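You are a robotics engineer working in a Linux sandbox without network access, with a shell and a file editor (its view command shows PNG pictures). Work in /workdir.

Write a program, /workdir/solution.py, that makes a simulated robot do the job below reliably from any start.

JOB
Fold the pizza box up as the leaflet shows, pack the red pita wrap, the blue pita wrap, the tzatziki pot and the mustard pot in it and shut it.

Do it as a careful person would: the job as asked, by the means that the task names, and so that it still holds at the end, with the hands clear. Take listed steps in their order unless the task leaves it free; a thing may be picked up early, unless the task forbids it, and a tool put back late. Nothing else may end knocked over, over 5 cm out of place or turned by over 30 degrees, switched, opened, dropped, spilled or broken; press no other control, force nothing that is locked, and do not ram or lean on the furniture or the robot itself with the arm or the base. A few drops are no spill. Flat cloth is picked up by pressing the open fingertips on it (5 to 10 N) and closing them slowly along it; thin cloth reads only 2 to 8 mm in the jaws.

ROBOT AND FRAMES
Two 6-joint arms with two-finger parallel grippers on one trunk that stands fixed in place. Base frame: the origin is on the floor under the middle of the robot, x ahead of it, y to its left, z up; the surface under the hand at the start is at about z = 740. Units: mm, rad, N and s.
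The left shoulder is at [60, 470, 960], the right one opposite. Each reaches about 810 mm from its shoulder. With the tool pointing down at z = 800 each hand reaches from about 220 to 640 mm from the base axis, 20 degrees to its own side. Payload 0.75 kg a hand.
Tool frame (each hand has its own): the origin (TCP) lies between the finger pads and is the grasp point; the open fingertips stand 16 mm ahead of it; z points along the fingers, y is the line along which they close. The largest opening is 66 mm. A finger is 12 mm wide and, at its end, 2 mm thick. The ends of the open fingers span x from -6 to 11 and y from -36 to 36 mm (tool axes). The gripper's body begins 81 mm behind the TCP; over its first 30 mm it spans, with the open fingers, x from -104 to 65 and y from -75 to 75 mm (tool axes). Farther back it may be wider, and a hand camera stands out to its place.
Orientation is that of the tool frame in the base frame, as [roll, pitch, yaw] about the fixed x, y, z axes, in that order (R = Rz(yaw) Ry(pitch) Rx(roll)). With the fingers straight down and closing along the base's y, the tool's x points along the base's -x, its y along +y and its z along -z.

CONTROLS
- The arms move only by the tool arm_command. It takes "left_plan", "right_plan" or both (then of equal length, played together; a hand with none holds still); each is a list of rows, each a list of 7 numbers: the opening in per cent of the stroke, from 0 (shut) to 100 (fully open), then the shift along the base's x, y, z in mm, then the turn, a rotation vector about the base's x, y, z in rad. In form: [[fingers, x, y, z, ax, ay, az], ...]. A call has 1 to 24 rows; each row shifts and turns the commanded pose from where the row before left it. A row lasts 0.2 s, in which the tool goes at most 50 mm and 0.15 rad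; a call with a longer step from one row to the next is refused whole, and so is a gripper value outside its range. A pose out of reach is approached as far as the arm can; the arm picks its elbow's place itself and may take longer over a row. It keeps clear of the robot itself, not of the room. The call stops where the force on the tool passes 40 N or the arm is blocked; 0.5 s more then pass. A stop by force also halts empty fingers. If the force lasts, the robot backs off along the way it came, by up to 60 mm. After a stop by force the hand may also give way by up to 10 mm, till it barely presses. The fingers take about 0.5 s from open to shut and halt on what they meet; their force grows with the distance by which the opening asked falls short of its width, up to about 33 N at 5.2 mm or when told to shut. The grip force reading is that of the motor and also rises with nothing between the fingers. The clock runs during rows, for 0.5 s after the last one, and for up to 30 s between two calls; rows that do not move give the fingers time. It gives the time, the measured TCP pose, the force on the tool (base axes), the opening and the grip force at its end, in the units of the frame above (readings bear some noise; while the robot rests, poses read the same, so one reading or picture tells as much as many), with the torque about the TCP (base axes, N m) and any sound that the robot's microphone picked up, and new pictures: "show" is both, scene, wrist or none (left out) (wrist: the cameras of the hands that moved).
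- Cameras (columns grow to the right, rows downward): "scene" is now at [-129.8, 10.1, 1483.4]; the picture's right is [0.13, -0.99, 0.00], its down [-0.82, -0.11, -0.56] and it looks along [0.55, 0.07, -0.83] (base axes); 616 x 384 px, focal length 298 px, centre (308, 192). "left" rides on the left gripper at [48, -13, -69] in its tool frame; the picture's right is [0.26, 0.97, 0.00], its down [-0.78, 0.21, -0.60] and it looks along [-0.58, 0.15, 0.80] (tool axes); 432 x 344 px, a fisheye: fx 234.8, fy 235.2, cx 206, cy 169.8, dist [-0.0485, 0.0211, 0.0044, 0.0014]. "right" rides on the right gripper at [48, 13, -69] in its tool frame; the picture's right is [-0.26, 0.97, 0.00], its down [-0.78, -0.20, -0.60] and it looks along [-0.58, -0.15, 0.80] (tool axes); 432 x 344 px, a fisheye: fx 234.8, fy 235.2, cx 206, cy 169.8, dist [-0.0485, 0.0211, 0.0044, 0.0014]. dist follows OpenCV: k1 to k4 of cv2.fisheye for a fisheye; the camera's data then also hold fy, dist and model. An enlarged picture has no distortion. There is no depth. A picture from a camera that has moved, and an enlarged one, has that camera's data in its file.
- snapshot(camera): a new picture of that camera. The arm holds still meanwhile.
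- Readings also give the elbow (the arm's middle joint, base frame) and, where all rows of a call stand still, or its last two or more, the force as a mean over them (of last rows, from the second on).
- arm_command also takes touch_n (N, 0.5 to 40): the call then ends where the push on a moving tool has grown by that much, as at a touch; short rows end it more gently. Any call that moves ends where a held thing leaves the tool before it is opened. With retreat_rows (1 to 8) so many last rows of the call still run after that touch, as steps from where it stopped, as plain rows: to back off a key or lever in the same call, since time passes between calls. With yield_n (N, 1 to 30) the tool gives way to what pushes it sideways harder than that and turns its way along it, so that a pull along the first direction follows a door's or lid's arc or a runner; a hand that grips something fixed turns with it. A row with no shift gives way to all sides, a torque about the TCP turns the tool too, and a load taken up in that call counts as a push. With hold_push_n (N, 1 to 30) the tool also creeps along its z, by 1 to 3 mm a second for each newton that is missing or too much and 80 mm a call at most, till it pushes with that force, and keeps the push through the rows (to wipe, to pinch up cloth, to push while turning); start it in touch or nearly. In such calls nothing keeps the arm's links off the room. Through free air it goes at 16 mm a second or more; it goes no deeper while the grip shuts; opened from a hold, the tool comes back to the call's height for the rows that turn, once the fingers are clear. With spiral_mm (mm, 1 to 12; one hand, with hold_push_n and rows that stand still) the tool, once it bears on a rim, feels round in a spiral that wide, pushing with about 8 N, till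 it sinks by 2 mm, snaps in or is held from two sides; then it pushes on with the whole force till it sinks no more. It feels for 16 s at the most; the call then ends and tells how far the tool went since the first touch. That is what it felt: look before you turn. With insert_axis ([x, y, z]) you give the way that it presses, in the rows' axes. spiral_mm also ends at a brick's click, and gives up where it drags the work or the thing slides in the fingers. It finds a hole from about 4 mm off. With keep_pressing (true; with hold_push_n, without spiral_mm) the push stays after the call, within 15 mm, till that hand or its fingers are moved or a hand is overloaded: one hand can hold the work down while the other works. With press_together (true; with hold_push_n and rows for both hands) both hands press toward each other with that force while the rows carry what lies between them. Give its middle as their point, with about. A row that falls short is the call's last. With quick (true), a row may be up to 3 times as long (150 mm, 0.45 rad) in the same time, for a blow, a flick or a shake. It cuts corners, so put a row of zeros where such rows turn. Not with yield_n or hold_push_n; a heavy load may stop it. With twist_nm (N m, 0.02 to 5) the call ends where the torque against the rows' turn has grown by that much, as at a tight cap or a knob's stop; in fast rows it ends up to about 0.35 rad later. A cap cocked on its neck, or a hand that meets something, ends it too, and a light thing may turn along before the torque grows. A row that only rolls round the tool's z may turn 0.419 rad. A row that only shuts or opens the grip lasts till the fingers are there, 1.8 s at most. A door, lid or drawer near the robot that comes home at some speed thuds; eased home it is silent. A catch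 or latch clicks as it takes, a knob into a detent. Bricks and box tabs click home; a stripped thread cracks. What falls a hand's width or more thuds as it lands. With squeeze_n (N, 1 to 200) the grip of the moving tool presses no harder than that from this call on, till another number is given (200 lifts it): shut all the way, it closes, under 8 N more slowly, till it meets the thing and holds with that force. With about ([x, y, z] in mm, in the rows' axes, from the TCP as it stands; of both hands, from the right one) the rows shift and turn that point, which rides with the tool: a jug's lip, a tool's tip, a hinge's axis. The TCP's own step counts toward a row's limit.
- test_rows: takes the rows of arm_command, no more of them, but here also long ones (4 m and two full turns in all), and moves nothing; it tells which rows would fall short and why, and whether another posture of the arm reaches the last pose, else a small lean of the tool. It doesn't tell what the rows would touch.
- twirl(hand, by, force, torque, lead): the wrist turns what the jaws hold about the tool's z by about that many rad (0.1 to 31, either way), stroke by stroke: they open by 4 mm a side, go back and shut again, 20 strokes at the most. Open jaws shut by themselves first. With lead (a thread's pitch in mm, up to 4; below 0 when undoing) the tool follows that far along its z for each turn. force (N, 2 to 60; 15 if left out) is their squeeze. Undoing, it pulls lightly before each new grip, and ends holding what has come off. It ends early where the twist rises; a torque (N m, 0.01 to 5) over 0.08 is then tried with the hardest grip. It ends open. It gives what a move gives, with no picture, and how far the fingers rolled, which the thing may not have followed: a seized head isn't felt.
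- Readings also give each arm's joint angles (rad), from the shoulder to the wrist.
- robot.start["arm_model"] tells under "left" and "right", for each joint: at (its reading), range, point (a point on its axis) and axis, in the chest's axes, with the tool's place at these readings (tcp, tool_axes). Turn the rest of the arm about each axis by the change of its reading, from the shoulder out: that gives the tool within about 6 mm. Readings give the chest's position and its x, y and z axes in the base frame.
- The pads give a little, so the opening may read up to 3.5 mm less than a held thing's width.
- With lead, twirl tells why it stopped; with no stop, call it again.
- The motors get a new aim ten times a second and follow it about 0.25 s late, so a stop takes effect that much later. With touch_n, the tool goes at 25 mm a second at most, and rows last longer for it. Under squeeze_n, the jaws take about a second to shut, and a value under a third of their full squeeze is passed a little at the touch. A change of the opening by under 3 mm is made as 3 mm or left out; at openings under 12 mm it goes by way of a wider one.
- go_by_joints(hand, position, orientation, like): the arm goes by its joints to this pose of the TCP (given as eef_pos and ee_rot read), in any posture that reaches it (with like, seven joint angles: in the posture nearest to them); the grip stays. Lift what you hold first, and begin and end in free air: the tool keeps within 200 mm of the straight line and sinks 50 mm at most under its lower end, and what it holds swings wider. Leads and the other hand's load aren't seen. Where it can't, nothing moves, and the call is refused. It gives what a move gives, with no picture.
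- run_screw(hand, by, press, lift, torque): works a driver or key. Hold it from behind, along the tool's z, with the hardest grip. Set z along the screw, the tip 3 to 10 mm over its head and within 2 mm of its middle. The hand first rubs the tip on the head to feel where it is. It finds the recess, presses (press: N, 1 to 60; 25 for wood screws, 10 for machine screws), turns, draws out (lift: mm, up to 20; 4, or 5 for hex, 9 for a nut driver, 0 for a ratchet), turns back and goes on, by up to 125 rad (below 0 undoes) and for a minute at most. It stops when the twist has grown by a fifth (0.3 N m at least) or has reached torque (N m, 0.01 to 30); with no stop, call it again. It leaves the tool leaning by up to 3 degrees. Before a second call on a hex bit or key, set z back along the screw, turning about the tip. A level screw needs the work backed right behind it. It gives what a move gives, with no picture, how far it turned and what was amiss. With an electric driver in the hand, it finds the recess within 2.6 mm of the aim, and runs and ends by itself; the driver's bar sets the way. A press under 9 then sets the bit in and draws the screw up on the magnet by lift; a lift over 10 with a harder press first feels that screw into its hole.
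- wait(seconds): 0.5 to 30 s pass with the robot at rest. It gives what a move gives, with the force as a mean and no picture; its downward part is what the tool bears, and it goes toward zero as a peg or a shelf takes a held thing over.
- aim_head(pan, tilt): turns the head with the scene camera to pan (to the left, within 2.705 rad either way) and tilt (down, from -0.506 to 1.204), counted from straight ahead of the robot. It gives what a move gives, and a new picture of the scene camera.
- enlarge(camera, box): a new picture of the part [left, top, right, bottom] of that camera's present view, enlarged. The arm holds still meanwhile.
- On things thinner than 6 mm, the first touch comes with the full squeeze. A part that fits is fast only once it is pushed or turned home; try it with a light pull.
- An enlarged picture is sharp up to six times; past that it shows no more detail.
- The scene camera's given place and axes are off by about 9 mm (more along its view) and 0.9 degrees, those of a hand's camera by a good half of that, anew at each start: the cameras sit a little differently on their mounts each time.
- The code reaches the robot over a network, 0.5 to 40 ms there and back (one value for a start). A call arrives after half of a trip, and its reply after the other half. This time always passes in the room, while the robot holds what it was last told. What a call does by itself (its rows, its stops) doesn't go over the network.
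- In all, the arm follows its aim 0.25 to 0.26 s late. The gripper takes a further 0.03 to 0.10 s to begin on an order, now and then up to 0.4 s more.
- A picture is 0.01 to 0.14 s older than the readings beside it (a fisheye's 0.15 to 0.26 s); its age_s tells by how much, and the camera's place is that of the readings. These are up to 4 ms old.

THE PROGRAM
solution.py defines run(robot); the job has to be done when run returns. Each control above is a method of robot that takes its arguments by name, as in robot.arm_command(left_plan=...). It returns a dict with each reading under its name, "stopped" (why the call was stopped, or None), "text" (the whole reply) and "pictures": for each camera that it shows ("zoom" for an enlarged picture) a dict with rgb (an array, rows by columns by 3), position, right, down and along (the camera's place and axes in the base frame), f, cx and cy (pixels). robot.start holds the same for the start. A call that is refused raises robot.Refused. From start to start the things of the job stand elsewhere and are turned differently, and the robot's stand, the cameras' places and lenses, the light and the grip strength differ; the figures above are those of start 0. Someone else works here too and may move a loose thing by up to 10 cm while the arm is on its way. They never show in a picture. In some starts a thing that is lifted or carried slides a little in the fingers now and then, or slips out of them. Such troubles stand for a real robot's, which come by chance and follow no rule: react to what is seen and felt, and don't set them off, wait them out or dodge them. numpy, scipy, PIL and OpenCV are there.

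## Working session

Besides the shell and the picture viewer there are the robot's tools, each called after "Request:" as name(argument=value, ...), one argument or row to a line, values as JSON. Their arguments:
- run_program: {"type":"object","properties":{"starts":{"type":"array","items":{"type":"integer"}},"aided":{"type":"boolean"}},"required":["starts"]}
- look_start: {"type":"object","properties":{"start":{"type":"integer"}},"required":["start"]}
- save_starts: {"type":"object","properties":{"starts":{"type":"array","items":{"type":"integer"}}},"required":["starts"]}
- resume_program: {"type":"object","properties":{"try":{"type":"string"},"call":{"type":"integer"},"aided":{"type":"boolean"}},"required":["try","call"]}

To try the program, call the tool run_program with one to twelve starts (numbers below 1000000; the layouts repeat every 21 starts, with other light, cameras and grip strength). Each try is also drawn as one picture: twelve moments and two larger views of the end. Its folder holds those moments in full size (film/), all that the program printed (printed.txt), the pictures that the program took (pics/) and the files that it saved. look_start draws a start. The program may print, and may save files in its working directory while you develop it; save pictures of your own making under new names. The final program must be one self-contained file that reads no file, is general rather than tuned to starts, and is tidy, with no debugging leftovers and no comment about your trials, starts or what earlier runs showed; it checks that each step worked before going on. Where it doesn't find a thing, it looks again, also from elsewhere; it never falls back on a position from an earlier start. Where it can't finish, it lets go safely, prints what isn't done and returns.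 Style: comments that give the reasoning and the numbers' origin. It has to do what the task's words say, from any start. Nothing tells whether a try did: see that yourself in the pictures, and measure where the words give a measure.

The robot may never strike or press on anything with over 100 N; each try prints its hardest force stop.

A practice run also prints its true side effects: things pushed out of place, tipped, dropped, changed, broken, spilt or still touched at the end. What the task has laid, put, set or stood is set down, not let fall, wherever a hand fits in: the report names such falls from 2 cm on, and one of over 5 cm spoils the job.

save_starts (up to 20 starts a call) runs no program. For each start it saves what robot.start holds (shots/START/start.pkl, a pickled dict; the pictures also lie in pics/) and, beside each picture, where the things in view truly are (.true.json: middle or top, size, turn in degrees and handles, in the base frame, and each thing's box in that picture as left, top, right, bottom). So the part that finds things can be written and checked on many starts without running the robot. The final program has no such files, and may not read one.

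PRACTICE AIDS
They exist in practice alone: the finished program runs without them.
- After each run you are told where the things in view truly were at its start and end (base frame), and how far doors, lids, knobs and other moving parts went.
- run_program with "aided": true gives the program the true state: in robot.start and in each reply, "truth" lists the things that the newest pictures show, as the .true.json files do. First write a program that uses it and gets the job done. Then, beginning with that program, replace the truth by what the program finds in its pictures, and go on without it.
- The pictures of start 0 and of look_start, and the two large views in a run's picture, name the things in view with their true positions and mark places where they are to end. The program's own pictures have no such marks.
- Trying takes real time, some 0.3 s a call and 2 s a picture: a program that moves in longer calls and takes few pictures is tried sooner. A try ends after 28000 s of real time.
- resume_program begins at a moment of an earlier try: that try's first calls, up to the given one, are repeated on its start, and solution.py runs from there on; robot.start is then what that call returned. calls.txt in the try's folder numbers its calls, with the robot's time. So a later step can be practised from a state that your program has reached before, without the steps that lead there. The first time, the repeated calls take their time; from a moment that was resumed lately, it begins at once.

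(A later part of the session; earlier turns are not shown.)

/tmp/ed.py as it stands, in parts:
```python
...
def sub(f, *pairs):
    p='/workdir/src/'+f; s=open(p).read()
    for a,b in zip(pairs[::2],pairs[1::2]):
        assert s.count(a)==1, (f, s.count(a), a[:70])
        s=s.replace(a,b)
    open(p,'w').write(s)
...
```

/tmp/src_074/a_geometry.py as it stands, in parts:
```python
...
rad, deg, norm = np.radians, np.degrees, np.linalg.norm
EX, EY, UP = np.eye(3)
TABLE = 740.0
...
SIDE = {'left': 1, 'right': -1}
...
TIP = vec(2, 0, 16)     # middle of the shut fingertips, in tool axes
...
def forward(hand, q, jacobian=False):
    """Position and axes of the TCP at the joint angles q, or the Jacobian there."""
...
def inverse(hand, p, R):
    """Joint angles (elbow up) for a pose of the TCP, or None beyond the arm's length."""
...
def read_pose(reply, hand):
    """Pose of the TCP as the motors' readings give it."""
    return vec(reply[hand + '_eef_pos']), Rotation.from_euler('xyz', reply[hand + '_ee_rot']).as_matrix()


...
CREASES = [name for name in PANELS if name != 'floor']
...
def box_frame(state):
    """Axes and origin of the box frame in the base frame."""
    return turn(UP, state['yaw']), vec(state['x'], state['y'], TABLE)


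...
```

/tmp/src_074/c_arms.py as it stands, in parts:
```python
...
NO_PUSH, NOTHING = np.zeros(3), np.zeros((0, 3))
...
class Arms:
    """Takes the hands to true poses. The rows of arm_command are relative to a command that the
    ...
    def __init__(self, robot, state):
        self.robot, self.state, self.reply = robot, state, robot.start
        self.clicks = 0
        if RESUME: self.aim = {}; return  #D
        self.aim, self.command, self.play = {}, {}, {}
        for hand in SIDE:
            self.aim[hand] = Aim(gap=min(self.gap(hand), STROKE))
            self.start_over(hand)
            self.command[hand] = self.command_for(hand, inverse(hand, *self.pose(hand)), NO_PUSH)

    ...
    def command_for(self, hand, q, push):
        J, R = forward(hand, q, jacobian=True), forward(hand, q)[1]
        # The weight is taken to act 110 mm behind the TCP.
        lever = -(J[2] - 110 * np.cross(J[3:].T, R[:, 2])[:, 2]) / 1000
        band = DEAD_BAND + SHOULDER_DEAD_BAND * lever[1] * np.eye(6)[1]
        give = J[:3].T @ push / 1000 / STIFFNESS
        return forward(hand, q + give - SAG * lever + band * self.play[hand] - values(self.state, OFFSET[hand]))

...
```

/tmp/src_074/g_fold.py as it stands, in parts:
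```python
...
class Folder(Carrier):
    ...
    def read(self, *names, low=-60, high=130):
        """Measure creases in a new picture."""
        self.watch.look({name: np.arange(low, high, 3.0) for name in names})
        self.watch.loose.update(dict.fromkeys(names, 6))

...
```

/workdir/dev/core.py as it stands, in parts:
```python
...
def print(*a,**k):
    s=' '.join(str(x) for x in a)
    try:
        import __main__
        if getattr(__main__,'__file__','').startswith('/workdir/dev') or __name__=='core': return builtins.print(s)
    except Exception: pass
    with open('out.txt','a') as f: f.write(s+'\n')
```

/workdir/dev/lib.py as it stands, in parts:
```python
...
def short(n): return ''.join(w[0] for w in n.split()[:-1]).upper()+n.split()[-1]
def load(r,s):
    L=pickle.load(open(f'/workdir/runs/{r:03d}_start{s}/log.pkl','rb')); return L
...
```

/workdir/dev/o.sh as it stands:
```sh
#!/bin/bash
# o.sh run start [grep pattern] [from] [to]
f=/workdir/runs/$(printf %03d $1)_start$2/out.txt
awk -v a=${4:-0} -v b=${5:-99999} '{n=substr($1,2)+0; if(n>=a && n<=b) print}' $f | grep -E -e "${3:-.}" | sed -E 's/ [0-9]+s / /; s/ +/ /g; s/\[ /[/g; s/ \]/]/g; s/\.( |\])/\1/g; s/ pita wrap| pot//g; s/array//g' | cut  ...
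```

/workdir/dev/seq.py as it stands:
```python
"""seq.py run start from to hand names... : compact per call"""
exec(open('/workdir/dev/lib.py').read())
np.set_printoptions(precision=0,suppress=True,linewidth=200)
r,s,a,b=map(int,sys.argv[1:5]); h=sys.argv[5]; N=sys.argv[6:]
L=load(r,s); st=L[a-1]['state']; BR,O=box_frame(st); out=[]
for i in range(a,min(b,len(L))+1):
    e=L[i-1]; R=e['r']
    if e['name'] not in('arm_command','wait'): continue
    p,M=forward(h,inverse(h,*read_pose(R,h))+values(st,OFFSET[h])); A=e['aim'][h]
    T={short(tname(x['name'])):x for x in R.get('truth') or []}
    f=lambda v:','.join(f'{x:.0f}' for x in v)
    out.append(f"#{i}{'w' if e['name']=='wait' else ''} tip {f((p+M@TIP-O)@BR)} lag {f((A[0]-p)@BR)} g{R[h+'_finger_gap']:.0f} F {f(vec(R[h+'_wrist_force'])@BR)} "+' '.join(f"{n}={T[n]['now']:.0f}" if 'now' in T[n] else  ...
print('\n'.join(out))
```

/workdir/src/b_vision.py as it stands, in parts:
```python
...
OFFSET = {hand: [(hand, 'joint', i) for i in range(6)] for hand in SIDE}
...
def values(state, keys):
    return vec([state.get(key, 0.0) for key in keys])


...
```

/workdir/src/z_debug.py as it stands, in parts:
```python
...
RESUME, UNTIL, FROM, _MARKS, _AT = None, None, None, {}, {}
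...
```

```bash
cd /workdir; sed -n '/== fold the far side/,$p' runs/074_start12/out.txt | cut -c1-230 | head -50
```

```text
#253 371s == fold the far side
#254 371s  look [407.7 146.1  -0.7] q=0.84 [ 1.7 -0.9 -0.7]
#263 387s stroke far side short=0.7 F=29 Fside=152
#268 403s  look! [398.  147.9   2.6] q=0.87 [ 2.  -1.1 -0.4] Fside=92/95
#268 403s == fold the near front ear
#269 403s  look [397.8 147.9   2.6] q=0.87 [ 1.8 -1.1 -0.4]
#270 403s  look! [397.9 147.9   2.7] q=0.88 [ 1.9 -1.1 -0.3] NFear=-43/-44
#276 421s ear near front ear from -53 96 lag=[ 0.1 -2.8  0.6] NFear=126
#282 438s  look! [397.5 147.4   2.7] q=0.81 [ 2.5 -0.6 -0.3] NFear=72/74
#282 438s == fold the far front ear
#283 438s  look [397.5 147.4   2.7] q=0.82 [ 2.5 -0.6 -0.3]
#284 438s  look! [397.5 147.4   2.7] q=0.83 [ 2.5 -0.6 -0.3] FFear=-45
#287 446s landed ('left', array([ -9.7,  -3.4, -23.2]))
#288 447s STOP stopped in row 3 (left hand): the force on the tool passed its limit at 43 N (the readings are from after the stop); the commanded pose is now the mea
#288 447s SETBACK fold the far front ear stopped in row 3 (left hand): the force on the tool passed its limit at 43 N (the readings are from after the stop); the commanded pose is now the measured one
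#291 456s == fold the far front ear
#292 456s  look [398.4 147.2   2.4] q=0.88 [ 2.4 -0.8 -0.6]
#293 456s  look! [398.4 147.2   2.4] q=0.87 [ 2.4 -0.8 -0.6] FFear=-43/-42
#295 460s  look [398.4 147.    2.4] q=0.88 [ 2.4 -1.  -0.6]
#297 463s landed ('right', array([2.4, 1.4, 2.6]))
#299 465s  look [398.5 146.8   2.4] q=0.82 [ 2.5 -1.2 -0.6]
#302 472s STOP stopped in row 4 (left hand): the force on the tool passed its limit at 44 N (the readings are from after the stop); the commanded pose is now the mea
#302 472s SETBACK fold the far front ear stopped in row 4 (left hand): the force on the tool passed its limit at 44 N (the readings are from after the stop); the commanded pose is now the measured one
#306 482s == fold the far front ear
#307 482s  look [400.  146.5   1.8] q=0.86 [ 2.  -0.5 -0.2]
#308 482s  look! [400.  146.5   1.8] q=0.85 [ 2.  -0.5 -0.2] FFear=-40/-40
#310 487s  look [400.1 146.3   1.8] q=0.88 [ 2.1 -0.7 -0.2]
#312 490s landed ('right', array([ 1.1, -1.7, -1.8]))
#314 492s  look [400.1 146.5   1.7] q=0.79 [ 2.1 -0.5 -0.3]
#317 499s STOP stopped in row 4 (left hand): the force on the tool passed its limit at 41 N (the readings are from after the stop); the commanded pose is now the mea
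#317 499s SETBACK fold the far front ear stopped in row 4 (left hand): the force on the tool passed its limit at 41 N (the readings are from after the stop); the commanded pose is now the measured one
#321 510s == fold the far front ear
#322 510s  look [401.8 145.5   0.7] q=0.87 [ 1.8 -0.5 -0.3]
#323 510s  look! [401.7 145.5   0.8] q=0.87 [ 1.7 -0.5 -0.2] FFear=-39/-38
#325 514s  look [401.7 145.2   0.8] q=0.85 [ 1.7 -0.8 -0.2]
#327 517s landed ('right', array([ 0.5, -3. , -3.8]))
#329 519s  look [401.2 144.    0.7] q=0.80 [ 2.2 -1.  -0.3]
#332 526s STOP stopped in row 4 (left hand): the force on the tool passed its limit at 51 N (the readings are from after the stop); the commanded pose is now the mea
#332 526s SETBACK fold the far front ear stopped in row 4 (left hand): the force on the tool passed its limit at 51 N (the readings are from after the stop); the commanded pose is now the measured one
```

```bash
cd /workdir; for s in 2 6 10 15; do echo "== $s"; grep -n -B7 "SETBACK fold the back" runs/074_start$s/out.txt | cut -c1-160; done; cat dev/lib.py; cat dev/see.py
```

```text
== 2
148-#532 871s  look [410.9  80.6   0.2] q=0.78 [ 1.9 -2.4 -0.8]
149-#535 876s  look [411.1  80.    0.1] q=0.80 [ 2.1 -3.  -0.9]
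150-#537 881s  look [411.   80.    0.1] q=0.76 [ 2.  -3.  -0.9]
151-#539 884s landed ('right', array([-1.4, -3.8, -2.2]))
152-#541 886s  look [410.9  79.6   0.1] q=0.78 [ 1.9 -2.4 -0.9]
153-#542 886s  look! [410.9  79.6   0.1] q=0.79 [ 1.9 -2.4 -0.9] tipped=0
154-#549 902s  look! [409.8  78.2   0.2] q=0.85 [ 0.8 -3.8 -0.8] tipped=1
155:#549 902s SETBACK fold the back wall the tipped stands at only 1 degrees
== 6
141-#471 786s  leg (array([  4.3, -23.7]), array([ 0.2, -3. , -0.2]), array([-5.3,  8.8,  6. ])) (array([  3.9, -23.7]), array([1.4, 2.3, 0.3]), array([-1.4,  3
142-#472 786s  look [413.1  80.7  -0.1] q=0.70 [ 0.1  2.7 -0.1]
143-#475 792s  look [414.2  80.2  -0.3] q=0.71 [ 0.2  3.2 -0.3]
144-#477 796s  look [414.3  80.1  -0.3] q=0.70 [ 0.3  3.1 -0.3]
145-#481 801s  look [414.1  79.6  -0.3] q=0.69 [ 1.1  2.6 -0.3]
146-#482 801s  look! [414.1  79.7  -0.3] q=0.71 [ 1.1  2.7 -0.3] tipped=0
147-#489 818s  look! [412.2  77.8  -0. ] q=0.80 [-0.8  1.8 -0. ] tipped=1
148:#489 818s SETBACK fold the back wall the tipped stands at only 1 degrees
149-#492 824s == fold the back wall
150-#493 824s  look! [412.3  78.4  -0.1] q=0.73 [-0.7  2.4 -0.1] tipped=1
151-#500 841s  look! [411.4  77.3   0. ] q=0.81 [-0.6  2.3  0. ] tipped=1
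152:#500 841s SETBACK fold the back wall the tipped stands at only 1 degrees
== 10
134-#446 737s  leg (array([  4. , -26.5]), array([ 1.1, -3.3,  0.2]), array([-3.5,  8.4,  5.8])) (array([  4.7, -26.5]), array([0.7, 1.9, 0.2]), array([-0.9,  3
135-#447 737s  look [412.8  80.6   0.1] q=0.75 [ 1.8 -1.4 -0.9]
136-#450 742s  look [413.3  80.5   0. ] q=0.79 [ 2.3 -1.5 -1. ]
137-#452 747s  look [413.3  80.3  -0. ] q=0.77 [ 2.3 -1.7 -1. ]
138-#456 752s  look [413.1  79.8  -0. ] q=0.78 [ 2.1 -1.2 -1. ]
139-#457 752s  look! [413.1  80.   -0. ] q=0.76 [ 2.1 -1.  -1. ] tipped=0
140-#464 768s  look! [411.   78.    0.3] q=0.83 [ 1.  -2.  -0.7] tipped=1
141:#464 768s SETBACK fold the back wall the tipped stands at only 1 degrees
== 15
132-#457 790s  leg (array([  3.7, -21.3]), array([ 1.5, -0.2, -0.1]), array([-1.3,  5.7,  6.4])) (array([  2.5, -21.5]), array([ 0.2,  2.7, -0.2]), array([0.8, 
133-#458 790s  look [412.3  80.3   0.1] q=0.72 [0.3 3.3 0.1]
134-#461 795s  look [412.9  80.3   0. ] q=0.73 [0.9 3.3 0. ]
135-#463 800s  look [413.   80.2   0. ] q=0.71 [1.  3.2 0. ]
136-#467 805s  look [412.9  79.6  -0. ] q=0.71 [ 0.9  3.6 -0. ]
137-#468 805s  look! [413.   79.7  -0.1] q=0.66 [ 1.   3.7 -0.1] tipped=0
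138-#475 821s  look! [410.1  78.1   0.5] q=0.91 [-1.9  2.1  0.5] tipped=5
139:#475 821s SETBACK fold the back wall the tipped stands at only 5 degrees
import pickle,json,glob,sys,time,os
for _f in ('a_geometry','b_vision','b_wares'): exec(open(f'/workdir/src/{_f}.py').read())
np.set_printoptions(precision=2,suppress=True,linewidth=200)
def overlay(pic,st,col=(0,0,255)):
    im=pic.data['rgb'].copy(); pose=pic.pose(st)
    for n,(f,p,R) in faces(st,pose[0]).items():
        cv2.polylines(im,[np.round(np.clip(pic.project(p,pose),-2000,3000)*16).astype(np.int32)],True,col,1,cv2.LINE_AA,4)
    return im
def montage(ims,cols,f='/workdir/v/a.png'):
    from PIL import Image
    ims=[np.dstack([i]*3) if i.ndim==2 else i for i in ims]; ims=[i if i.dtype==np.uint8 else (np.clip(i,0,1)*255).astype('u1') for i in ims]
    w=max(i.shape[1] for i in ims); h=max(i.shape[0] for i in ims); M=np.zeros((h*((len(ims)+cols-1)//cols),w*cols,3),'u1')
    for i,im in enumerate(ims): M[h*(i//cols):h*(i//cols)+im.shape[0],w*(i%cols):w*(i%cols)+im.shape[1]]=im
    Image.fromarray(M).save(f)
LAY=pickle.load(open('/workdir/dev/lay.pkl','rb'))
def tname(n):
    return n.replace('pizza box ','').replace('left','far').replace('right','near').replace('lid wing','wing')
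def short(n): return ''.join(w[0] for w in n.split()[:-1]).upper()+n.split()[-1]
def load(r,s):
    L=pickle.load(open(f'/workdir/runs/{r:03d}_start{s}/log.pkl','rb')); return L
def pic_at(r,s,n,L=None):
    L=L or load(r,s); M=pickle.load(open(f'/workdir/runs/{r:03d}_start{s}/marks.pkl','rb'))
    k=max(k for k in M if k!='scene'); w=pickle.loads(M[k])[4]
    e=L[n-1]; c,d=next(iter(e['r']['pictures'].items())); rep=next(x['r'] for x in L[n-1::-1] if x and 'left_eef_pos' in x['r']) if c not in('zoom','scene') else None
    P=Picture('scene' if c in('zoom','scene') else c,d,rep).balance(w['white'] if rep is None else w['hand_white'][c])
    T={tname(x['name']):x for x in e['r'].get('truth') or []}
    return P,dict(e['state']),T
"""see.py run start call... : zoom pictures of these calls with the outline of the state that followed"""
exec(open('/workdir/dev/lib.py').read())
r,s=map(int,sys.argv[1:3]); L=pickle.load(open(f'/workdir/runs/{r:03d}_start{s}/log.pkl','rb')); ims=[]
for a in sys.argv[3:]:
    n=int(a.rstrip('r')); e=L[n-1]; k,d=next(iter(e['r']['pictures'].items())); st=L[min(n,len(L)-1)]['state']
    P=Picture('scene' if k in('zoom','scene') else k,d,next(x['r'] for x in L[n-1::-1] if x and 'left_eef_pos' in x['r']))
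    ims.append(d['rgb'] if a.endswith('r') else overlay(P,st))
montage(ims,2 if len(ims)>1 else 1)
```

```bash
cd /workdir; python3 dev/seq.py 74 12 283 303 left Fside FFear; python3 dev/see.py 74 12 284 299
```

```text
#285 tip 116,109,113 lag 2,-5,1 g56 F -6,4,-1 Fside=95 FFear=-44 
#286 tip 123,107,54 lag -4,-3,-8 g56 F -0,2,12 Fside=91 FFear=-44 
#287 tip 129,106,54 lag -10,-3,-23 g55 F -4,9,28 Fside=85 FFear=-44 
#288 tip 130,107,54 lag -44,-55,-26 g56 F -2,0,5 Fside=83 FFear=-42 stopped in row 3 (left hand): the force on the too
#289 tip 122,108,133 lag -4,0,-10 g56 F -0,0,-2 Fside=83 FFear=-42 
#290 tip 122,108,135 lag -4,0,-12 g56 F 0,1,-4 Fside=83 FFear=-42 
#291 tip -54,325,205 lag -0,0,-11 g56 F 5,-1,-0 Fside=83 FFear=-42 
#294 tip -55,326,205 lag 0,0,-11 g56 F 4,-1,-1 Fside=83 
#296 tip -55,326,205 lag 1,0,-11 g56 F 4,-1,-0 Fside=83 
#297 tip -55,326,205 lag 1,-0,-11 g56 F 3,-0,-1 Fside=83 
#298 tip -55,326,205 lag 1,0,-11 g56 F 2,-2,1 Fside=83 
#300 tip 130,100,126 lag -3,1,-12 g56 F -5,4,-1 Fside=83 FFear=-42 
#301 tip 134,98,55 lag -6,3,-19 g56 F -1,0,20 Fside=83 FFear=-42 
#302 tip 135,96,55 lag -7,4,-34 g56 F -1,0,3 Fside=83 FFear=-40 stopped in row 4 (left hand): the force on the too
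#303 tip 127,95,134 lag -4,3,-10 g56 F -1,1,-2 Fside=83 FFear=-40 
```

View /workdir/v/a.png

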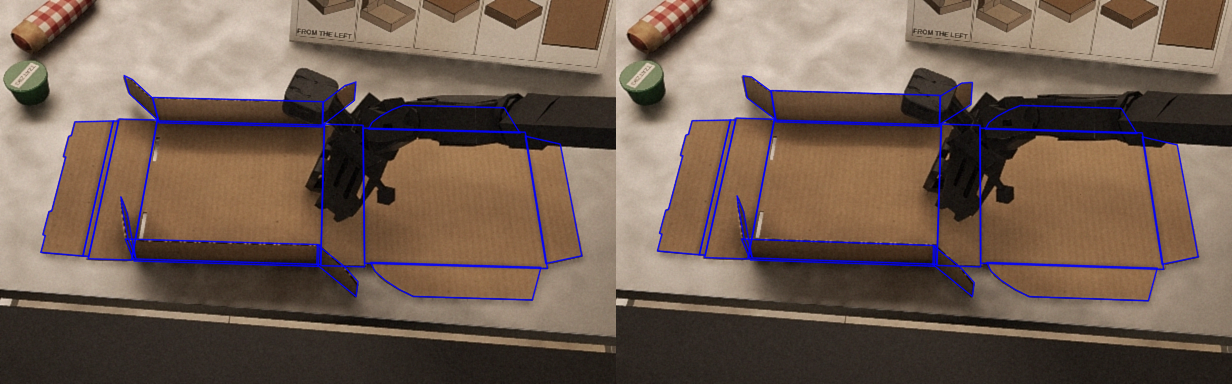

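```bash
cd /workdir; cat > dev/fing.py <<'E'
"""fing.py run start hand calls : both fingertips in the box frame"""
exec(open('/workdir/dev/lib.py').read())
np.set_printoptions(precision=1,suppress=True,linewidth=200)
r,s=map(int,sys.argv[1:3]); h=sys.argv[3]; L=load(r,s)
for i in map(int,sys.argv[4:]):
    e=L[i-1]; R=e['r']; st=e['state']; BR,O=box_frame(st); g=R[h+'_finger_gap']
    p,M=forward(h,inverse(h,*read_pose(R,h))+values(st,OFFSET[h])); A=e['aim'][h]
    print(i,'is',*[(p+M@(TIP+k*EY*g/2)-O)@BR for k in(1,-1)],'aim',*[(A[0]+A[1]@(TIP+k*EY*A[2]/2)-O)@BR for k in(1,-1)],'z',(M[:,2]@BR).round(2),{short(k):round(v) for k,v in st.items() if isinstance(k,str) and k in CREASES and abs(v)>5})
E
python3 dev/fing.py 74 12 left 285 286 287 300 301 302 315 316 317; for s in 7 10 19 11 2 6 15 1 0; do echo $s; grep -A5 "== fold the far front ear" runs/074_start$s/out.txt | cut -c1-150 | grep -E "landed|ear far|look!"; done
```

```text
285 is [143.1 116.8 117.1] [ 89.8 101.5 109.6] aim [145.  111.1 117.8] [ 91.5  96.5 110.3] z [ 0.1  0.  -1. ] {'Nside': 88, 'Fside': 92, 'NFear': 72, 'NBear': -41, 'FFear': -45, 'FBear': -46}
286 is [149.6 114.4  58.4] [96.6 99.5 49.8] aim [145.  111.1  49.6] [91.5 96.5 42.1] z [ 0.2 -0.  -1. ] {'Nside': 88, 'Fside': 92, 'NFear': 72, 'NBear': -41, 'FFear': -45, 'FBear': -46}
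287 is [154.8 113.7  58.7] [102.6  99.4  49.5] aim [145.  111.1  34.6] [91.5 96.5 27.1] z [ 0.2 -0.  -1. ] {'Nside': 88, 'Fside': 92, 'NFear': 72, 'NBear': -41, 'FFear': -45, 'FBear': -46}
300 is [155.6 109.  130.2] [102.2  94.5 121.8] aim [152.2 109.9 117.8] [ 98.6  95.2 110.3] z [ 0.2 -0.  -1. ] {'Nside': 87, 'Fside': 80, 'NFear': 72, 'NBear': -40, 'FFear': -43, 'FBear': -46}
301 is [158.9 106.2  59.4] [105.1  91.9  50.1] aim [152.2 109.9  39.9] [98.6 95.2 32.4] z [ 0.2 -0.  -1. ] {'Nside': 87, 'Fside': 80, 'NFear': 72, 'NBear': -40, 'FFear': -43, 'FBear': -46}
302 is [160.1 104.6  59.7] [106.7  90.8  50.5] aim [152.2 109.9  24.9] [98.6 95.2 17.4] z [ 0.2 -0.  -1. ] {'Nside': 87, 'Fside': 80, 'NFear': 72, 'NBear': -40, 'FFear': -43, 'FBear': -46}
315 is [154.1 114.2 128.6] [100.8  99.2 120. ] aim [152.  112.2 117.8] [ 98.4  97.6 110.3] z [ 0.2 -0.  -1. ] {'Nside': 87, 'Fside': 80, 'NFear': 72, 'NBear': -40, 'FFear': -40, 'FBear': -46}
316 is [157.7 111.6  58.9] [104.2  96.6  49.9] aim [152.  112.2  39.6] [98.4 97.6 32.1] z [ 0.2 -0.  -1. ] {'Nside': 87, 'Fside': 80, 'NFear': 72, 'NBear': -40, 'FFear': -40, 'FBear': -46}
317 is [159.8 108.7  59.3] [106.5  94.8  49.8] aim [152.  112.2  24.6] [98.4 97.6 17.1] z [ 0.2 -0.  -1. ] {'Nside': 87, 'Fside': 80, 'NFear': 72, 'NBear': -40, 'FFear': -40, 'FBear': -46}
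7
#311 507s  look! [398.9 145.    1.7] q=0.80 [-2.1  4.  -0.3] FFear=-45
#317 525s ear far front ear from -54 93 lag=[ 0.3 -2.4  1.5] FFear=133
#323 542s  look! [399.3 144.7   1.5] q=0.77 [-1.7  3.7 -0.5] FFear=76/80
10
#266 410s  look! [399.6 144.7   1.2] q=0.95 [ 0.6 -1.3  0.2] FFear=-45
#272 428s ear far front ear from -55 93 lag=[-0.8  0.4  0.3] FFear=137
#278 444s  look! [399.7 144.6   1.2] q=0.93 [ 0.7 -1.4  0.2] FFear=78/82
19
#276 426s  look! [390.8 145.1   0.2] q=0.96 [-1.2  1.1  0.2] FFear=-45
#282 444s ear far front ear from -54 94 lag=[-2.  -3.5 -1.2] FFear=133
#288 461s  look! [391.7 144.5  -0.2] q=0.95 [-1.3  1.5 -0.2] FFear=75/78
11
#294 462s  look! [401.3 142.9   0.4] q=0.78 [-4.7 -2.1 -0.6] FFear=-45
#300 480s ear far front ear from -55 92 lag=[ 0.5 -2.9  0.6] FFear=134
#306 497s  look! [401.6 142.2   0.2] q=0.75 [-4.4 -2.8  0.2] FFear=76/80
2
#296 453s  look! [402.6 142.4   1.3] q=0.80 [ 0.6 -2.6 -0.7] FFear=-45
#302 471s ear far front ear from -54 93 lag=[-0.3 -0.9 -1.1] FFear=133
#308 488s  look! [403.5 141.9   1. ] q=0.74 [ 0.5 -2.1 -0. ] FFear=76/80
6
#291 457s  look! [401.9 141.8   1. ] q=0.80 [-1.1  2.8 -0. ] FFear=-45
#294 465s landed ('left', array([ 3.1, -2. ,  3.9]))
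#297 475s ear far front ear from -54 92 lag=[-2.5  1.3 -2.6] FFear=139
#303 492s  look! [401.7 141.4   0.9] q=0.78 [-1.3  2.4 -0.1] FFear=79/83
15
#262 430s  look! [402.3 140.4   0.8] q=0.78 [-1.7  3.4 -0.2] FFear=-45
#268 447s ear far front ear from -54 93 lag=[-1.2 -1.3 -0.2] FFear=136
#274 465s  look! [402.8 140.    0.7] q=0.75 [-1.2  3.  -0.3] FFear=77/80
1
#279 468s  look! [404.1 144.1  -0.4] q=0.79 [0.1 3.1 0.6] FFear=-45
#282 476s landed ('left', array([ 2.2, -0.1,  2.1]))
#285 486s ear far front ear from -55 92 lag=[-2.7 -1.1 -2.2] FFear=137
#291 503s  look! [403.8 143.7  -0.4] q=0.76 [-0.2  2.7  0.6] FFear=79/82
0
#268 428s  look! [402.9 137.1   3. ] q=0.79 [ 6.9 -2.9 -1. ] FFear=-46
#271 435s landed ('left', array([ 1.9, -0.1,  1.7]))
#274 445s ear far front ear from -55 93 lag=[-2.9 -0.8 -2. ] FFear=137
#280 462s  look! [403.5 136.6   2.8] q=0.76 [ 6.5 -3.4 -0.2] FFear=77/82
```

```bash
cd /workdir; python3 dev/seq.py 74 2 542 560 left Bwall Fwall; echo; python3 dev/seq.py 74 15 468 486 left Bwall Fwall; echo;  python3 dev/seq.py 74 10 457 475 left Bwall; echo; grep -h -B3 "== lift the lid flap" runs/074_start{7,19,11}/out.txt | cut -c1-150; python3 - <<'E'
exec(open('/workdir/dev/lib.py').read())
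np.set_printoptions(precision=1)
for s in (7,10,19,11,2,6):
    L=load(74,s); out=[]
    for e in L:
        if e['name']!='arm_command': continue
        for h in SIDE:
            if h+'_plan' in e['kw'] and len(e['kw'][h+'_plan'])<24 and e['aim'][h][0][2]>=TABLE+129 and norm(e['kw'][h+'_plan'][-1][1:4])>15:
                p,M=forward(h,inverse(h,*read_pose(e['r'],h))+values(e['state'],OFFSET[h])); out.append(norm(e['aim'][h][0]-p))
    print(s,len(out),np.percentile(out,[10,50,75,90,97,100]))
E
```

```text
#543 tip -1,121,112 lag 1,-1,-2 g0 F -5,2,1 Bwall=-0 Fwall=89 
#544 tip -2,120,50 lag 2,-0,-1 g0 F -2,1,3 Bwall=-0 Fwall=89 
#545 tip 2,118,34 lag -2,1,-0 g0 F -3,3,1 Bwall=-0 Fwall=89 
#546 tip -1,107,34 lag 1,2,-0 g0 F -2,4,0 Bwall=0 Fwall=90 
#547 tip -7,-26,192 lag 6,-113,25 g0 F -4,4,1 Bwall=-0 
#548 tip -2,-133,197 lag 2,-6,20 g0 F -6,5,0 Bwall=-0 
#550 tip -2,-133,197 lag 2,-6,20 g0 F -5,5,-1 Bwall=-0 
#551 tip 2,-88,267 lag -2,-1,-0 g0 F 6,-6,0 Bwall=-0 
#552 tip -81,392,193 lag -1,-2,1 g0 F 0,0,2 Bwall=-0 
#554 tip -3,124,110 lag 2,-6,2 g0 F -4,0,2 Bwall=-0 Fwall=89 
#555 tip -5,121,48 lag 3,-3,1 g0 F -3,1,2 Bwall=-0 Fwall=89 
#556 tip 1,118,34 lag -3,1,-0 g0 F -4,1,2 Bwall=-0 Fwall=89 
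#557 tip -1,107,35 lag -1,1,-1 g0 F -1,4,-0 Bwall=0 Fwall=90 
#558 tip -2,-26,203 lag 1,-114,14 g0 F -5,6,8 Bwall=57 Fwall=90 
#559 tip -1,-138,218 lag -0,-2,-0 g0 F -4,4,9 Bwall=87 Fwall=90 

#469 tip -1,121,112 lag 1,-1,-2 g0 F -2,2,2 Bwall=-0 Fwall=89 
#470 tip -1,120,48 lag 1,0,1 g0 F -1,1,2 Bwall=-0 Fwall=89 
#471 tip 1,119,34 lag -1,0,-0 g0 F -4,2,3 Bwall=-0 Fwall=89 
#472 tip -2,106,35 lag 2,3,-1 g0 F -2,4,-0 Bwall=-0 Fwall=89 
#473 tip -7,-26,193 lag 7,-113,24 g0 F -3,5,0 Bwall=3 
#474 tip -3,-134,197 lag 3,-5,20 g0 F -5,5,-0 Bwall=3 
#476 tip -3,-134,198 lag 2,-4,20 g0 F -4,5,-1 Bwall=3 
#477 tip -1,-90,268 lag 1,1,-1 g0 F 6,-7,1 Bwall=3 
#478 tip -87,388,193 lag 2,2,1 g0 F 0,-0,2 Bwall=3 
#480 tip -5,117,127 lag 1,-1,-1 g0 F -4,2,2 Bwall=3 Fwall=89 
#481 tip -5,116,65 lag 1,-1,-0 g0 F 1,0,1 Bwall=3 Fwall=89 
#482 tip -6,115,50 lag 2,1,-0 g0 F -3,2,2 Bwall=3 Fwall=89 
#483 tip -2,102,50 lag -2,3,-1 g0 F -1,3,-1 Bwall=6 Fwall=89 
#484 tip 0,-38,207 lag -2,-102,11 g0 F -2,7,7 Bwall=60 Fwall=90 
#485 tip 2,-140,217 lag -4,-1,0 g0 F -3,4,8 Bwall=87 Fwall=90 

#458 tip -1,122,109 lag 1,-3,1 g0 F -5,2,1 Bwall=-0 
#459 tip -1,121,49 lag 1,-1,-0 g0 F -2,1,2 Bwall=-0 
#460 tip 0,119,33 lag 0,0,2 g0 F -3,1,3 Bwall=-0 
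#461 tip -2,108,34 lag 2,2,0 g0 F -1,4,-1 Bwall=-0 
#462 tip -5,-26,194 lag 4,-113,24 g0 F -5,5,0 Bwall=-0 
#463 tip -1,-133,197 lag 1,-5,20 g0 F -5,6,-0 Bwall=-0 
#465 tip -1,-133,197 lag 1,-5,20 g0 F -6,6,-0 Bwall=-0 
#466 tip 2,-89,268 lag -2,-0,-1 g0 F 6,-6,0 Bwall=-0 
#467 tip -84,391,195 lag -1,-1,-1 g0 F 1,-1,2 Bwall=-0 
#469 tip -6,121,115 lag 2,-3,0 g0 F -4,1,1 Bwall=-0 
#470 tip -3,118,55 lag -1,-1,-2 g0 F -0,-1,1 Bwall=-0 
#471 tip -4,117,37 lag 0,1,1 g0 F -2,1,3 Bwall=-0 
#472 tip -5,107,38 lag 1,0,-0 g0 F -2,4,-0 Bwall=0 
#473 tip -5,-29,204 lag 3,-112,14 g0 F -5,9,9 Bwall=57 
#474 tip -3,-140,217 lag 2,-0,1 g0 F -4,4,9 Bwall=87 

#502 849s  look [414.5  79.4  -0.4] q=0.69 [-0.5  4.4 -0.4]
#503 849s  look! [414.5  79.4  -0.4] q=0.69 [-0.5  4.4 -0.4] tipped=0
#510 865s  look! [412.4  77.2  -0.1] q=0.78  tipped=86
#513 874s == lift the lid flap
--
#470 771s  look [412.5  80.3   0.2] q=0.88 [-0.5  1.3  0.2]
#471 771s  look! [412.4  80.3   0.2] q=0.87 [-0.6  1.3  0.2] tipped=0
#478 787s  look! [412.1  79.3   0.3] q=0.91  tipped=88
#481 796s == lift the lid flap
--
#513 853s  look! [414.3  80.3  -0.4] q=0.72 [-2.7 -1.7 -0.4] tipped=0
#516 859s landed ('left', array([-1.6,  1.8, -0.9]))
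#520 869s  look! [412.6  78.4  -0.1] q=0.85  tipped=86
#523 878s == lift the lid flap
7 76 [1.3 3.  3.9 4.8 5.8 7.3]
10 80 [1.4 3.  3.8 4.9 6.7 8.1]
19 75 [1.6 3.3 4.3 5.  7.1 7.8]
11 77 [1.4 2.6 3.6 4.3 4.9 5. ]
2 84 [1.5 3.1 3.9 4.6 5.2 6.5]
6 83 [1.3 2.5 3.3 3.9 4.6 6.3]
```

```bash
cd /workdir; bash dev/o.sh 74 0 . 395 480 | head -60; python3 - <<'E'
exec(open('/workdir/dev/lib.py').read())
L=load(74,0); e=L[409]; print(e['r']['stopped'], len(e['kw']['left_plan']), np.round(e['kw']['left_plan'],1)[:,:4], e['r']['left_finger_gap'])
E
python3 dev/seq.py 74 0 403 414 left Fwall Wtop Iwall; grep -h "left the tool" runs/0*/out.txt | grep STOP | wc -l;  grep -l "left the tool" runs/0*/out.txt
```

```text
#397 front raised 1.7 [2.7 -5 6.5] Fwall=90
#402 look! [403.3 141.9 0.9] q=0.75 [7.3 -4.1 -0.1] Fwall=47/50 FFear=74/85
#402 == roll the front wall over
#405 landed ('left', ([4.6, 0.3, 1.2]))
#408 creased [-3.2 -2.7 3.6] [1.1 1.3 8.2] NFear=91 Iwall=16 Wtop=76 Nside=88 Fwall=88 NBear=84 Fside=88 FBear=89 FFear=89
#410 STOP stopped in row 6 (left hand): the held thing left the tool; the commanded pose is now the measured one
#410 SETBACK roll the front wall over stopped in row 6 (left hand): the held thing left the tool; the commanded pose is now the measured one
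#414 == roll the front wall over
#416 look [403.3 141.9 0.9] q=0.31 [4.3 27.9 -0.1] Wtop=7/52 Iwall=11/22 FFear=74/88 NFear=78/87
#418 look [405.9 109.7 0.5] q=0.68 [6.9 -4.3 -0.5] Wtop=7/52 Iwall=11/22 FFear=74/88 NFear=78/87
#418 SETBACK roll the front wall over the box was moved
#419 == roll the front wall over
#421 look [406.1 109.7 0.5] q=0.69 [7.1 -4.3 -0.5] Wtop=7/52 Iwall=11/22 FFear=73/88 NFear=78/87
#423 landed ('right', ([-0.4, -3.4, -3.4]))
#425 look [405.6 108.9 0.5] q=0.63 [6.6 -4.1 -0.5] Wtop=7/52 Iwall=11/22 FFear=73/87 NFear=78/87
#431 creased [6 -2.7 6.2] [-5.6 4.4 12.5] NFear=88 Iwall=33 Wtop=81 Nside=90 Fwall=68 NBear=84 Fside=90 FBear=88 FFear=88
#434 rolled [-2.3 3.2 -12.9] NFear=92 Iwall=98 Wtop=32 Nside=92 Fwall=91 NBear=84 Fside=92 FBear=88 FFear=102
#440 rubbed 40.9 [-1.7 107 2.7] NFear=89 Iwall=79 Wtop=42 Nside=91 Fwall=61 NBear=84 Fside=92 FBear=88 FFear=89
#442 SETBACK roll the front wall over the inner wall does not go home
#445 == roll the front wall over
#447 look [404.1 105.8 0.8] q=0.67 [7.1 -4.2 -0.2] Wtop=7/42 Iwall=11/54 FFear=73/88 NFear=78/88
#449 landed ('right', ([-3.5, -0.5, -2]))
#451 look [403.7 105.5 0.8] q=0.64 [6.7 -4.5 -0.2] Wtop=7/42 Iwall=11/54 FFear=73/88 NFear=78/88
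#457 creased [6.4 -2.2 4.4] [-7.4 5.7 16.5] NFear=89 Iwall=68 Wtop=54 Nside=91 Fwall=52 NBear=84 Fside=92 FBear=88 FFear=89
#459 STOP stopped in row 4 (left hand): the force on the tool passed its limit at 48 N (the readings are from after the stop); the commanded pose is now the mea
#459 SETBACK roll the front wall over stopped in row 4 (left hand): the force on the tool passed its limit at 48 N (the readings are from after the stop); the commanded pose is now the measured one
stopped in row 6 (left hand): the held thing left the tool; the commanded pose is now the measured one 6 [[65.3  0.2 -2.2 -2.5]
 [63.1 -2.8  5.8 -6.1]
 [59.2  0.2  1.9 -4.3]
 [54.5  1.5 -1.2 -1.1]
 [49.8  0.1  1.7 -3. ]
 [44.5  0.1  1.8 -2.6]] 30.0
#403 tip -1,201,113 lag 1,1,1 g50 F -4,2,0 Fwall=50 Wtop=9 Iwall=5 
#404 tip -1,200,45 lag 1,2,1 g50 F 2,-0,2 Fwall=50 Wtop=9 Iwall=5 
#405 tip -5,202,30 lag 5,0,1 g50 F -2,0,2 Fwall=50 Wtop=9 Iwall=5 
#406 tip 4,126,61 lag -4,-1,-0 g49 F -5,7,4 Fwall=90 Wtop=18 Iwall=10 
#407 tip 3,117,53 lag -3,-3,4 g50 F 1,1,8 Fwall=88 Wtop=76 Iwall=16 
#409 tip 3,96,41 lag -3,-5,1 g50 F -3,3,6 Fwall=90 Wtop=94 Iwall=15 
#410 tip 5,97,24 lag -5,-1,-3 g30 F -1,-1,3 Fwall=88 Wtop=97 Iwall=46 stopped in row 6 (left hand): the held thing left 
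#411 tip 8,97,101 lag -3,0,-8 g28 F -0,1,-3 Fwall=52 Wtop=52 Iwall=22 
#412 tip 9,95,103 lag -4,1,-9 g28 F 0,1,-2 Fwall=52 Wtop=52 Iwall=22 
#413 tip -69,325,203 lag -1,4,-9 g28 F 5,-1,-0 Fwall=52 Wtop=52 Iwall=22 
#414 tip -69,325,203 lag -1,4,-9 g28 F 3,-1,-0 Fwall=52 Wtop=52 Iwall=22 
7
runs/017_start4/out.txt
runs/037_start4/out.txt
runs/052_start4/out.txt
runs/068_start10/out.txt
runs/068_start7/out.txt
runs/074_start0/out.txt
runs/074_start7/out.txt
```

```bash
cd /workdir; python3 dev/seq.py 74 0 409 417 right Pbox Fwall box Bbox; python3 - <<'E'
exec(open('/workdir/dev/lib.py').read())
L=load(74,0)
for i in range(408,419):
    e=L[i-1]; print(i,e['name'],[k for k in e['kw']],[(x['centre'],x['yaw']) for x in e['r'].get('truth') or [] if x['name']=='pizza box'])
E
grep -B3 -A3 "left the tool" runs/074_start7/out.txt runs/068_start{7,10}/out.txt | cut -c1-200
```

```text
#409 tip 0,-30,6 lag 1,2,-0 g0 F 0,2,22 Pbox=396,146,741/-179t0 Fwall=90 
#410 tip -0,-30,7 lag 1,1,-1 g0 F 2,1,4 Pbox=396,146,741/-179t0 Fwall=88 stopped in row 6 (left hand): the held thing left 
#411 tip 0,-30,8 lag 1,1,-2 g0 F -0,-2,1 Pbox=399,114,741/-179t0 Fwall=52 
#412 tip 8,-38,124 lag -17,-25,-57 g0 F 5,9,-2 Pbox=399,114,741/-179t0 Fwall=52 
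#413 tip -66,-565,247 lag -19,-45,-52 g0 F -0,0,-3 Pbox=399,114,741/-179t0 Fwall=52 
#414 tip -70,-588,250 lag -17,-23,-55 g0 F 1,1,-3 Pbox=399,114,741/-179t0 Fwall=52 
#415 tip 17,-7,176 lag -16,-22,-58 g0 F -6,-8,-0 Pbox=399,114,741/-179t0 Fwall=52 
408 enlarge ['camera', 'box'] [([396.0, 146.0, 741.0], -179.0)]
409 arm_command ['left_plan'] [([396.0, 146.0, 741.0], -179.0)]
410 arm_command ['left_plan'] [([396.0, 146.0, 741.0], -179.0)]
411 arm_command ['left_plan', 'squeeze_n'] [([399.0, 114.0, 741.0], -179.0)]
412 arm_command ['right_plan', 'squeeze_n'] [([399.0, 114.0, 741.0], -179.0)]
413 arm_command ['left_plan', 'right_plan'] [([399.0, 114.0, 741.0], -179.0)]
414 arm_command ['left_plan', 'right_plan'] [([399.0, 114.0, 741.0], -179.0)]
415 arm_command ['right_plan'] [([399.0, 114.0, 741.0], -179.0)]
416 enlarge ['camera', 'box'] [([399.0, 114.0, 741.0], -179.0)]
417 enlarge ['camera', 'box'] [([399.0, 114.0, 741.0], -179.0)]
418 enlarge ['camera', 'box'] [([399.0, 114.0, 741.0], -179.0)]
runs/074_start7/out.txt-#690 1204s  find red pita wrap [299.4 517.4 101.3] 0.9 err [-2.6  7.4] 1 z=757.0 tilt=0
runs/074_start7/out.txt-#693 1210s  wrist red pita wrap left (0, 0) 177.0 [ 2.7 -0.9 -3.3] 1.0 err [0.  6.5] -2 z=757.0 tilt=0
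runs/074_start7/out.txt-#698 1219s  grip 38.6 [2.5 0.3 1.5]
runs/074_start7/out.txt:#699 1223s STOP stopped in row 16 (left hand): the held thing left the tool; the commanded pose is now the measured one
runs/074_start7/out.txt:#699 1223s SETBACK pack the red pita wrap stopped in row 16 (left hand): the held thing left the tool; the commanded pose is now the measured one
runs/074_start7/out.txt-#701 1228s == pack the red pita wrap
runs/074_start7/out.txt-#702 1228s  look [412.3  82.    0.2] q=0.65 [0.3 4.  0.2]
runs/074_start7/out.txt-#704 1228s  find red pita wrap [348.1 390.3  46.4] 0.9 err [-1.9  5.3] 0 z=757.0 tilt=0
--
runs/068_start7/out.txt-#105 147s  wrist blue pita wrap right (-10, 0) 225.7 [5.  2.2 0.2] 0.9 err [3.1 5.5] 2 z=757.0 tilt=0
runs/068_start7/out.txt-#107 150s landed ('right', array([ 1.2, -2.7, -0.1]))
runs/068_start7/out.txt-#110 156s  grip 36.6 [2.5 3.7 4.5]
runs/068_start7/out.txt:#111 160s STOP stopped in row 9 (right hand): the held thing left the tool; the commanded pose is now the measured one
runs/068_start7/out.txt:#111 160s SETBACK make room stopped in row 9 (right hand): the held thing left the tool; the commanded pose is now the measured one
runs/068_start7/out.txt-#113 165s == make room
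runs/068_start7/out.txt-#115 166s  look [434.5 206.2   0.2] q=1.00 [-2.5  5.2  0.2]
runs/068_start7/out.txt-#117 166s  find red pita wrap [299.4 518.8 101.1] 0.9 err [-2.6  8.8] 1 z=757.0 tilt=0
--
runs/068_start10/out.txt-#497 782s == raise the front wall
runs/068_start10/out.txt-#498 782s  look [397.5 142.6   1.6] q=0.98 [ 0.5 -1.4 -0.4]
runs/068_start10/out.txt-#500 784s  look [397.6 142.5   1.6] q=0.98 [ 0.6 -1.5 -0.4]
runs/068_start10/out.txt:#518 813s STOP stopped in row 16 (left hand): the held thing left the tool; the commanded pose is now the measured one
runs/068_start10/out.txt:#518 813s SETBACK raise the front wall stopped in row 16 (left hand): the held thing left the tool; the commanded pose is now the measured one
runs/068_start10/out.txt-#520 818s == raise the front wall
runs/068_start10/out.txt-#521 818s  look [398.7 136.7   2. ] q=0.84 [ 0.7 -1.3 -0. ]
runs/068_start10/out.txt-#523 820s  look [398.9 136.5   2. ] q=0.85 [ 0.9 -1.5 -0. ]
```

```bash
cd /workdir; cat > dev/stops.py <<'E'
exec(open('/workdir/dev/lib.py').read())
np.set_printoptions(precision=0)
src=open('/workdir/src/c_arms.py').read().replace('if RESUME: self.aim = {}; return  #D','')
exec(src)
A=Arms.__new__(Arms); A.play={h:np.zeros(6) for h in SIDE}
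for f in sorted(glob.glob('/workdir/runs/06[5-9]_start*/log.pkl')+glob.glob('/workdir/runs/07*_start*/log.pkl')):
    L=pickle.load(open(f,'rb'))
    for i,e in enumerate(L):
        if e and e['r'].get('stopped'):
            A.state=e['state']; out=[]
            for h in SIDE:
                p,R=read_pose(e['r'],h); q=inverse(h,p,R)
                if q is None: continue
                sag=A.command_for(h,q+values(A.state,OFFSET[h]),NO_PUSH)[0]-p
                nx=next((x for x in L[i+1:i+9] if x['name']=='arm_command' and abs(x['aim'][h][0][1])==470),None)
                if nx is None: continue
                lag=nx['aim'][h][0]-forward(h,inverse(h,*read_pose(nx['r'],h))+values(A.state,OFFSET[h]))[0]
                out.append(f"{h[0]}{'*' if h+'_plan' in e['kw'] else ''} push{norm(e['aim'][h][3]):.0f} Fz{e['r'][h+'_wrist_force'][2]:.0f} sag{sag} off{-lag}")
            print(f[14:25],i+1,e['r']['stopped'].split(': ')[1][4:14],' | '.join(out))
E
python3 dev/stops.py
```

```text
065_start0/ 555 force on t r* push6 Fz8 sag[3. 3. 5.] off[-0.  3.  3.]
065_start0/ 563 force on t r* push6 Fz6 sag[3. 3. 6.] off[2. 2. 3.]
065_start0/ 571 force on t r* push6 Fz7 sag[3. 3. 6.] off[-2.  1.  4.]
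065_start0/ 579 force on t 
068_start10 518 held thing l* push24 Fz5 sag[ 3. -3.  9.] off[ 4. -3.  9.] | r push0 Fz1 sag[ 1. -0.  5.] off[ 4. -2.  5.]
068_start19 200 force on t l* push26 Fz-0 sag[ 3. -4. 10.] off[ 2. -3.  8.] | r push0 Fz0 sag[ 1. -0.  5.] off[2. 0. 3.]
068_start5/ 206 force on t l* push8 Fz0 sag[ 5. -4. 16.] off[ 2. -6. 10.] | r push0 Fz1 sag[1. 0. 5.] off[ 1. -1.  4.]
068_start5/ 410 arm was bl l* push1 Fz6 sag[ 3. -5. 15.] off[ 4. -4. 13.] | r push24 Fz8 sag[ 4.  3. 11.] off[16. 11. 28.]
068_start6/ 265 force on t l* push26 Fz-0 sag[ 6. -3. 16.] off[ 6. -2. 11.] | r push0 Fz-0 sag[1. 0. 5.] off[3. 0. 3.]
068_start7/ 111 held thing l push0 Fz-0 sag[1. 0. 5.] off[ 0.  1. -1.] | r* push0 Fz1 sag[ 5.  1. 14.] off[ 6.  1. 11.]
068_start7/ 634 force on t l* push8 Fz-0 sag[ 4. -2.  9.] off[ 3. -4.  6.] | r push0 Fz1 sag[ 1. -0.  5.] off[ 2. -0.  2.]
074_start0/ 410 held thing l* push3 Fz3 sag[ 4. -3. 10.] off[ 1. -4.  9.] | r push24 Fz4 sag[ 5.  7. 24.] off[19. 46. 52.]
074_start0/ 459 force on t l* push3 Fz8 sag[ 4. -3. 11.] off[ 3. -7.  9.] | r push24 Fz3 sag[ 5.  6. 22.] off[ 2.  6. 15.]
074_start12 288 force on t l* push1 Fz5 sag[ 5. -2. 15.] off[ 1. -0. 11.] | r push24 Fz6 sag[ 5.  6. 21.] off[ 1. 10. 14.]
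074_start12 302 force on t l* push0 Fz3 sag[ 5. -3. 15.] off[ 2. -4. 13.] | r push24 Fz3 sag[ 5.  6. 21.] off[13. 70.  6.]
074_start12 317 force on t l* push0 Fz7 sag[ 5. -2. 15.] off[ 4. -2.  9.] | r push24 Fz3 sag[ 5.  6. 21.] off[ 9. 39.  9.]
074_start12 332 force on t l* push0 Fz4 sag[ 5. -3. 15.] off[ 3. -2. 10.] | r push24 Fz4 sag[ 5.  6. 20.] off[ 9. 42. 10.]
074_start15 287 arm was bl l* push1 Fz2 sag[ 2. -5. 16.] off[ 4. -4. 11.] | r push24 Fz6 sag[ 4.  3. 11.] off[15. 12. 27.]
074_start7/ 699 held thing l* push0 Fz0 sag[ 3. -1.  6.] off[ 2. -2.  5.] | r push0 Fz0 sag[ 1. -0.  5.] off[-1. -2.  1.]
```

```bash
cd /workdir; cat dev/ed.py; python3 - <<'E'
import pickle,glob,re,collections
c=collections.Counter()
for f in glob.glob('/workdir/runs/0*/out.txt'):
    for l in open(f):
        if ' STOP ' in l: c[re.sub(r'\d+','N',l.split(' STOP ')[1].strip())[:110]]+=1
for k,v in c.most_common(): print(v,k)
E
cat dev/mock2.py; cat dev/mockall.sh
```

```text
import re
def sub(f, *pairs):
    p='/workdir/src/'+f; s=open(p).read()
    for a,b in zip(pairs[::2],pairs[1::2]):
        assert s.count(a)==1, (f, s.count(a), a[:70])
        s=s.replace(a,b)
    open(p,'w').write(s)
def between(f,a,b,new):
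    p='/workdir/src/'+f; s=open(p).read(); i=s.index(a); j=s.index(b,i) if b else len(s)
    open(p,'w').write(s[:i]+new+s[j:])
10 stopped in row N (left hand): the force on the tool passed its limit at N N (the readings are from after the s
9 stopped in row N (right hand): the force on the tool passed its limit at N N (the readings are from after the 
3 stopped in row N (left hand): the held thing left the tool; the commanded pose is now the measured one
3 stopped in row N (left hand): the arm was blocked (hand on something outside); the commanded pose is now the m
1 stopped in row N (right hand): the held thing left the tool; the commanded pose is now the measured one
"""dry run of solution.py on a perfect fake robot"""
import sys,pickle,types,time,os
os.chdir('/tmp'); src=open('/workdir/solution.py').read(); exec(src)
LAY=pickle.load(open('/workdir/dev/lay.pkl','rb'))
def record(*a): pass
V=len(sys.argv)>2
def note(arms,*a,quiet=False):
    if a[0] in ('==',): G['step']=a[1]
    if a[0]=='SETBACK' or (V and a[0]=='aside') or (a[0]==' wrist' and (V or abs(a[3][0])>25 or a[3][1] or a[4]<150)): print('  ',*a[:5])
peek=wrist_check=truth_of=angles=lambda *a:''
dump=mark=lambda *a:None
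G={}
class R_:
    Refused=KeyError
    start=pickle.load(open('/workdir/shots/0/start.pkl','rb'))
def call(self,control,**k):
    G['calls']+=1; G['t']+=.5+.2*max([len(v) for n,v in k.items() if n.endswith('plan')]+[0])+k.get('seconds',0); self.clicks=2*(G['step']=='latch the tabs'); return {'stopped':None,'text':''}
Arms.call=call
_pose=Arms.pose; Arms.pose=lambda s,h:_pose(s,h) if s.aim[h].p is None else s.aim[h][:2]
Arms.gap=lambda s,h:(45 if G.get('job') and G['job'].carried else max(s.aim[h].gap,{'pry':55,'grip_wall':8}.get(sys._getframe(1).f_code.co_name,0))) if h in s.aim else 66
_rows=Arms.rows_to
def rows_to(s,h,goal,n):
    r=_rows(s,h,goal,n); o='left' if h=='right' else 'right'; a=s.aim[o]
    pts=vec([HAND_CORNERS[i]*(1-k)+HAND_CORNERS[j]*k for i in range(21) for j in range(i+1) for k in (0,.5)])@a.R.T+a.p
    J=G['job']; things=[put_at(whole(n),p) for n,p in J.places.items() if not (G['step'].endswith(n) or G['step']=='make room')]
    w=G['worst'].setdefault(G['step'],[9,99,True,99]); w[0]=min(w[0],slack(h,goal.p,goal.R)); w[1]=min(w[1],hand_clearance(goal,pts)); w[2]&=bool(min(surroundings(goal.p,goal.R))>0)
    if things: w[3]=min(w[3],hand_clearance(goal,np.vstack(things)))
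    return r
Arms.rows_to=rows_to
def look(s,creases=(),**k):
    if sys._getframe(1).f_code.co_name=='drag':
        f=sys._getframe(1).f_locals; P=f['place']
        if 'share' in f and f['longest']>=5: k=.2*f['share']/(1-.8*f['share']); s.state.update(zip(('x','y','yaw'),(1-k)*values(s.state,('x','y','yaw'))+k*vec(P.x,P.y,0)))
    for n in creases: s.state[n]=max(s.state.get(n,0),35 if sys._getframe(2).f_code.co_name=='pry' else 0)
Watch.look=look; Watch.aim_head=lambda *a:None; Watch.table=Watch.from_hand=lambda *a:None
def survey(s): b=G['L']['pizza box']; s.state.update(x=b['centre'][0],y=b['centre'][1],yaw=b['yaw']%360-180)
Watch.survey=survey
def find(s,n,o): t=G['L'][n]; s.places.setdefault(n,vec(*t['centre'][:2],t['yaw']+90))
Carrier.find=find; spot_thing=lambda *a:None; fit_thing=lambda p,s,n,near:(near,1)
def table_top(*a): return filled([to_cells(vec((235,-515),(800,-515),(800,650),(235,650)))],MAP_SIZE)
_init=Folder.__init__
def init(s,r): G['job']=None; _init(s,r); G['job']=s
Folder.__init__=init
for k in eval(sys.argv[1]):
    G.update(L=LAY[k],calls=0,t=0,worst={},step='start'); t0=time.time(); print(k); run(R_())
    for n,w in G['worst'].items():
        if V or w[0]<.02 or w[1]<8 or not w[2] or w[3]<2: print(f'     {n}: slack {w[0]:.2f} hands {w[1]:.0f} clear {w[2]} things {w[3]:.0f}')
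    if V: print('   calls',G['calls'],'t',round(G['t']),'cpu',round(time.time()-t0))
cd /workdir; (python3 dev/mock2.py "range(0,11)" > /tmp/m1 2>&1 & python3 dev/mock2.py "range(11,21)" > /tmp/m2 2>&1; wait); cat /tmp/m1 /tmp/m2 | uniq | sed -e 's/ pita wrap//g; s/ pot//g; s/\(\.[0-9]\)[0-9]\{4,\}/\1/; s/ hands 50//; s/ clear True//; s/ things 50//' | tr -s ' ' | tr '\n' ';' | sed 's/;\([0-9]\)/\n\1/g' | cut -c1-330
```

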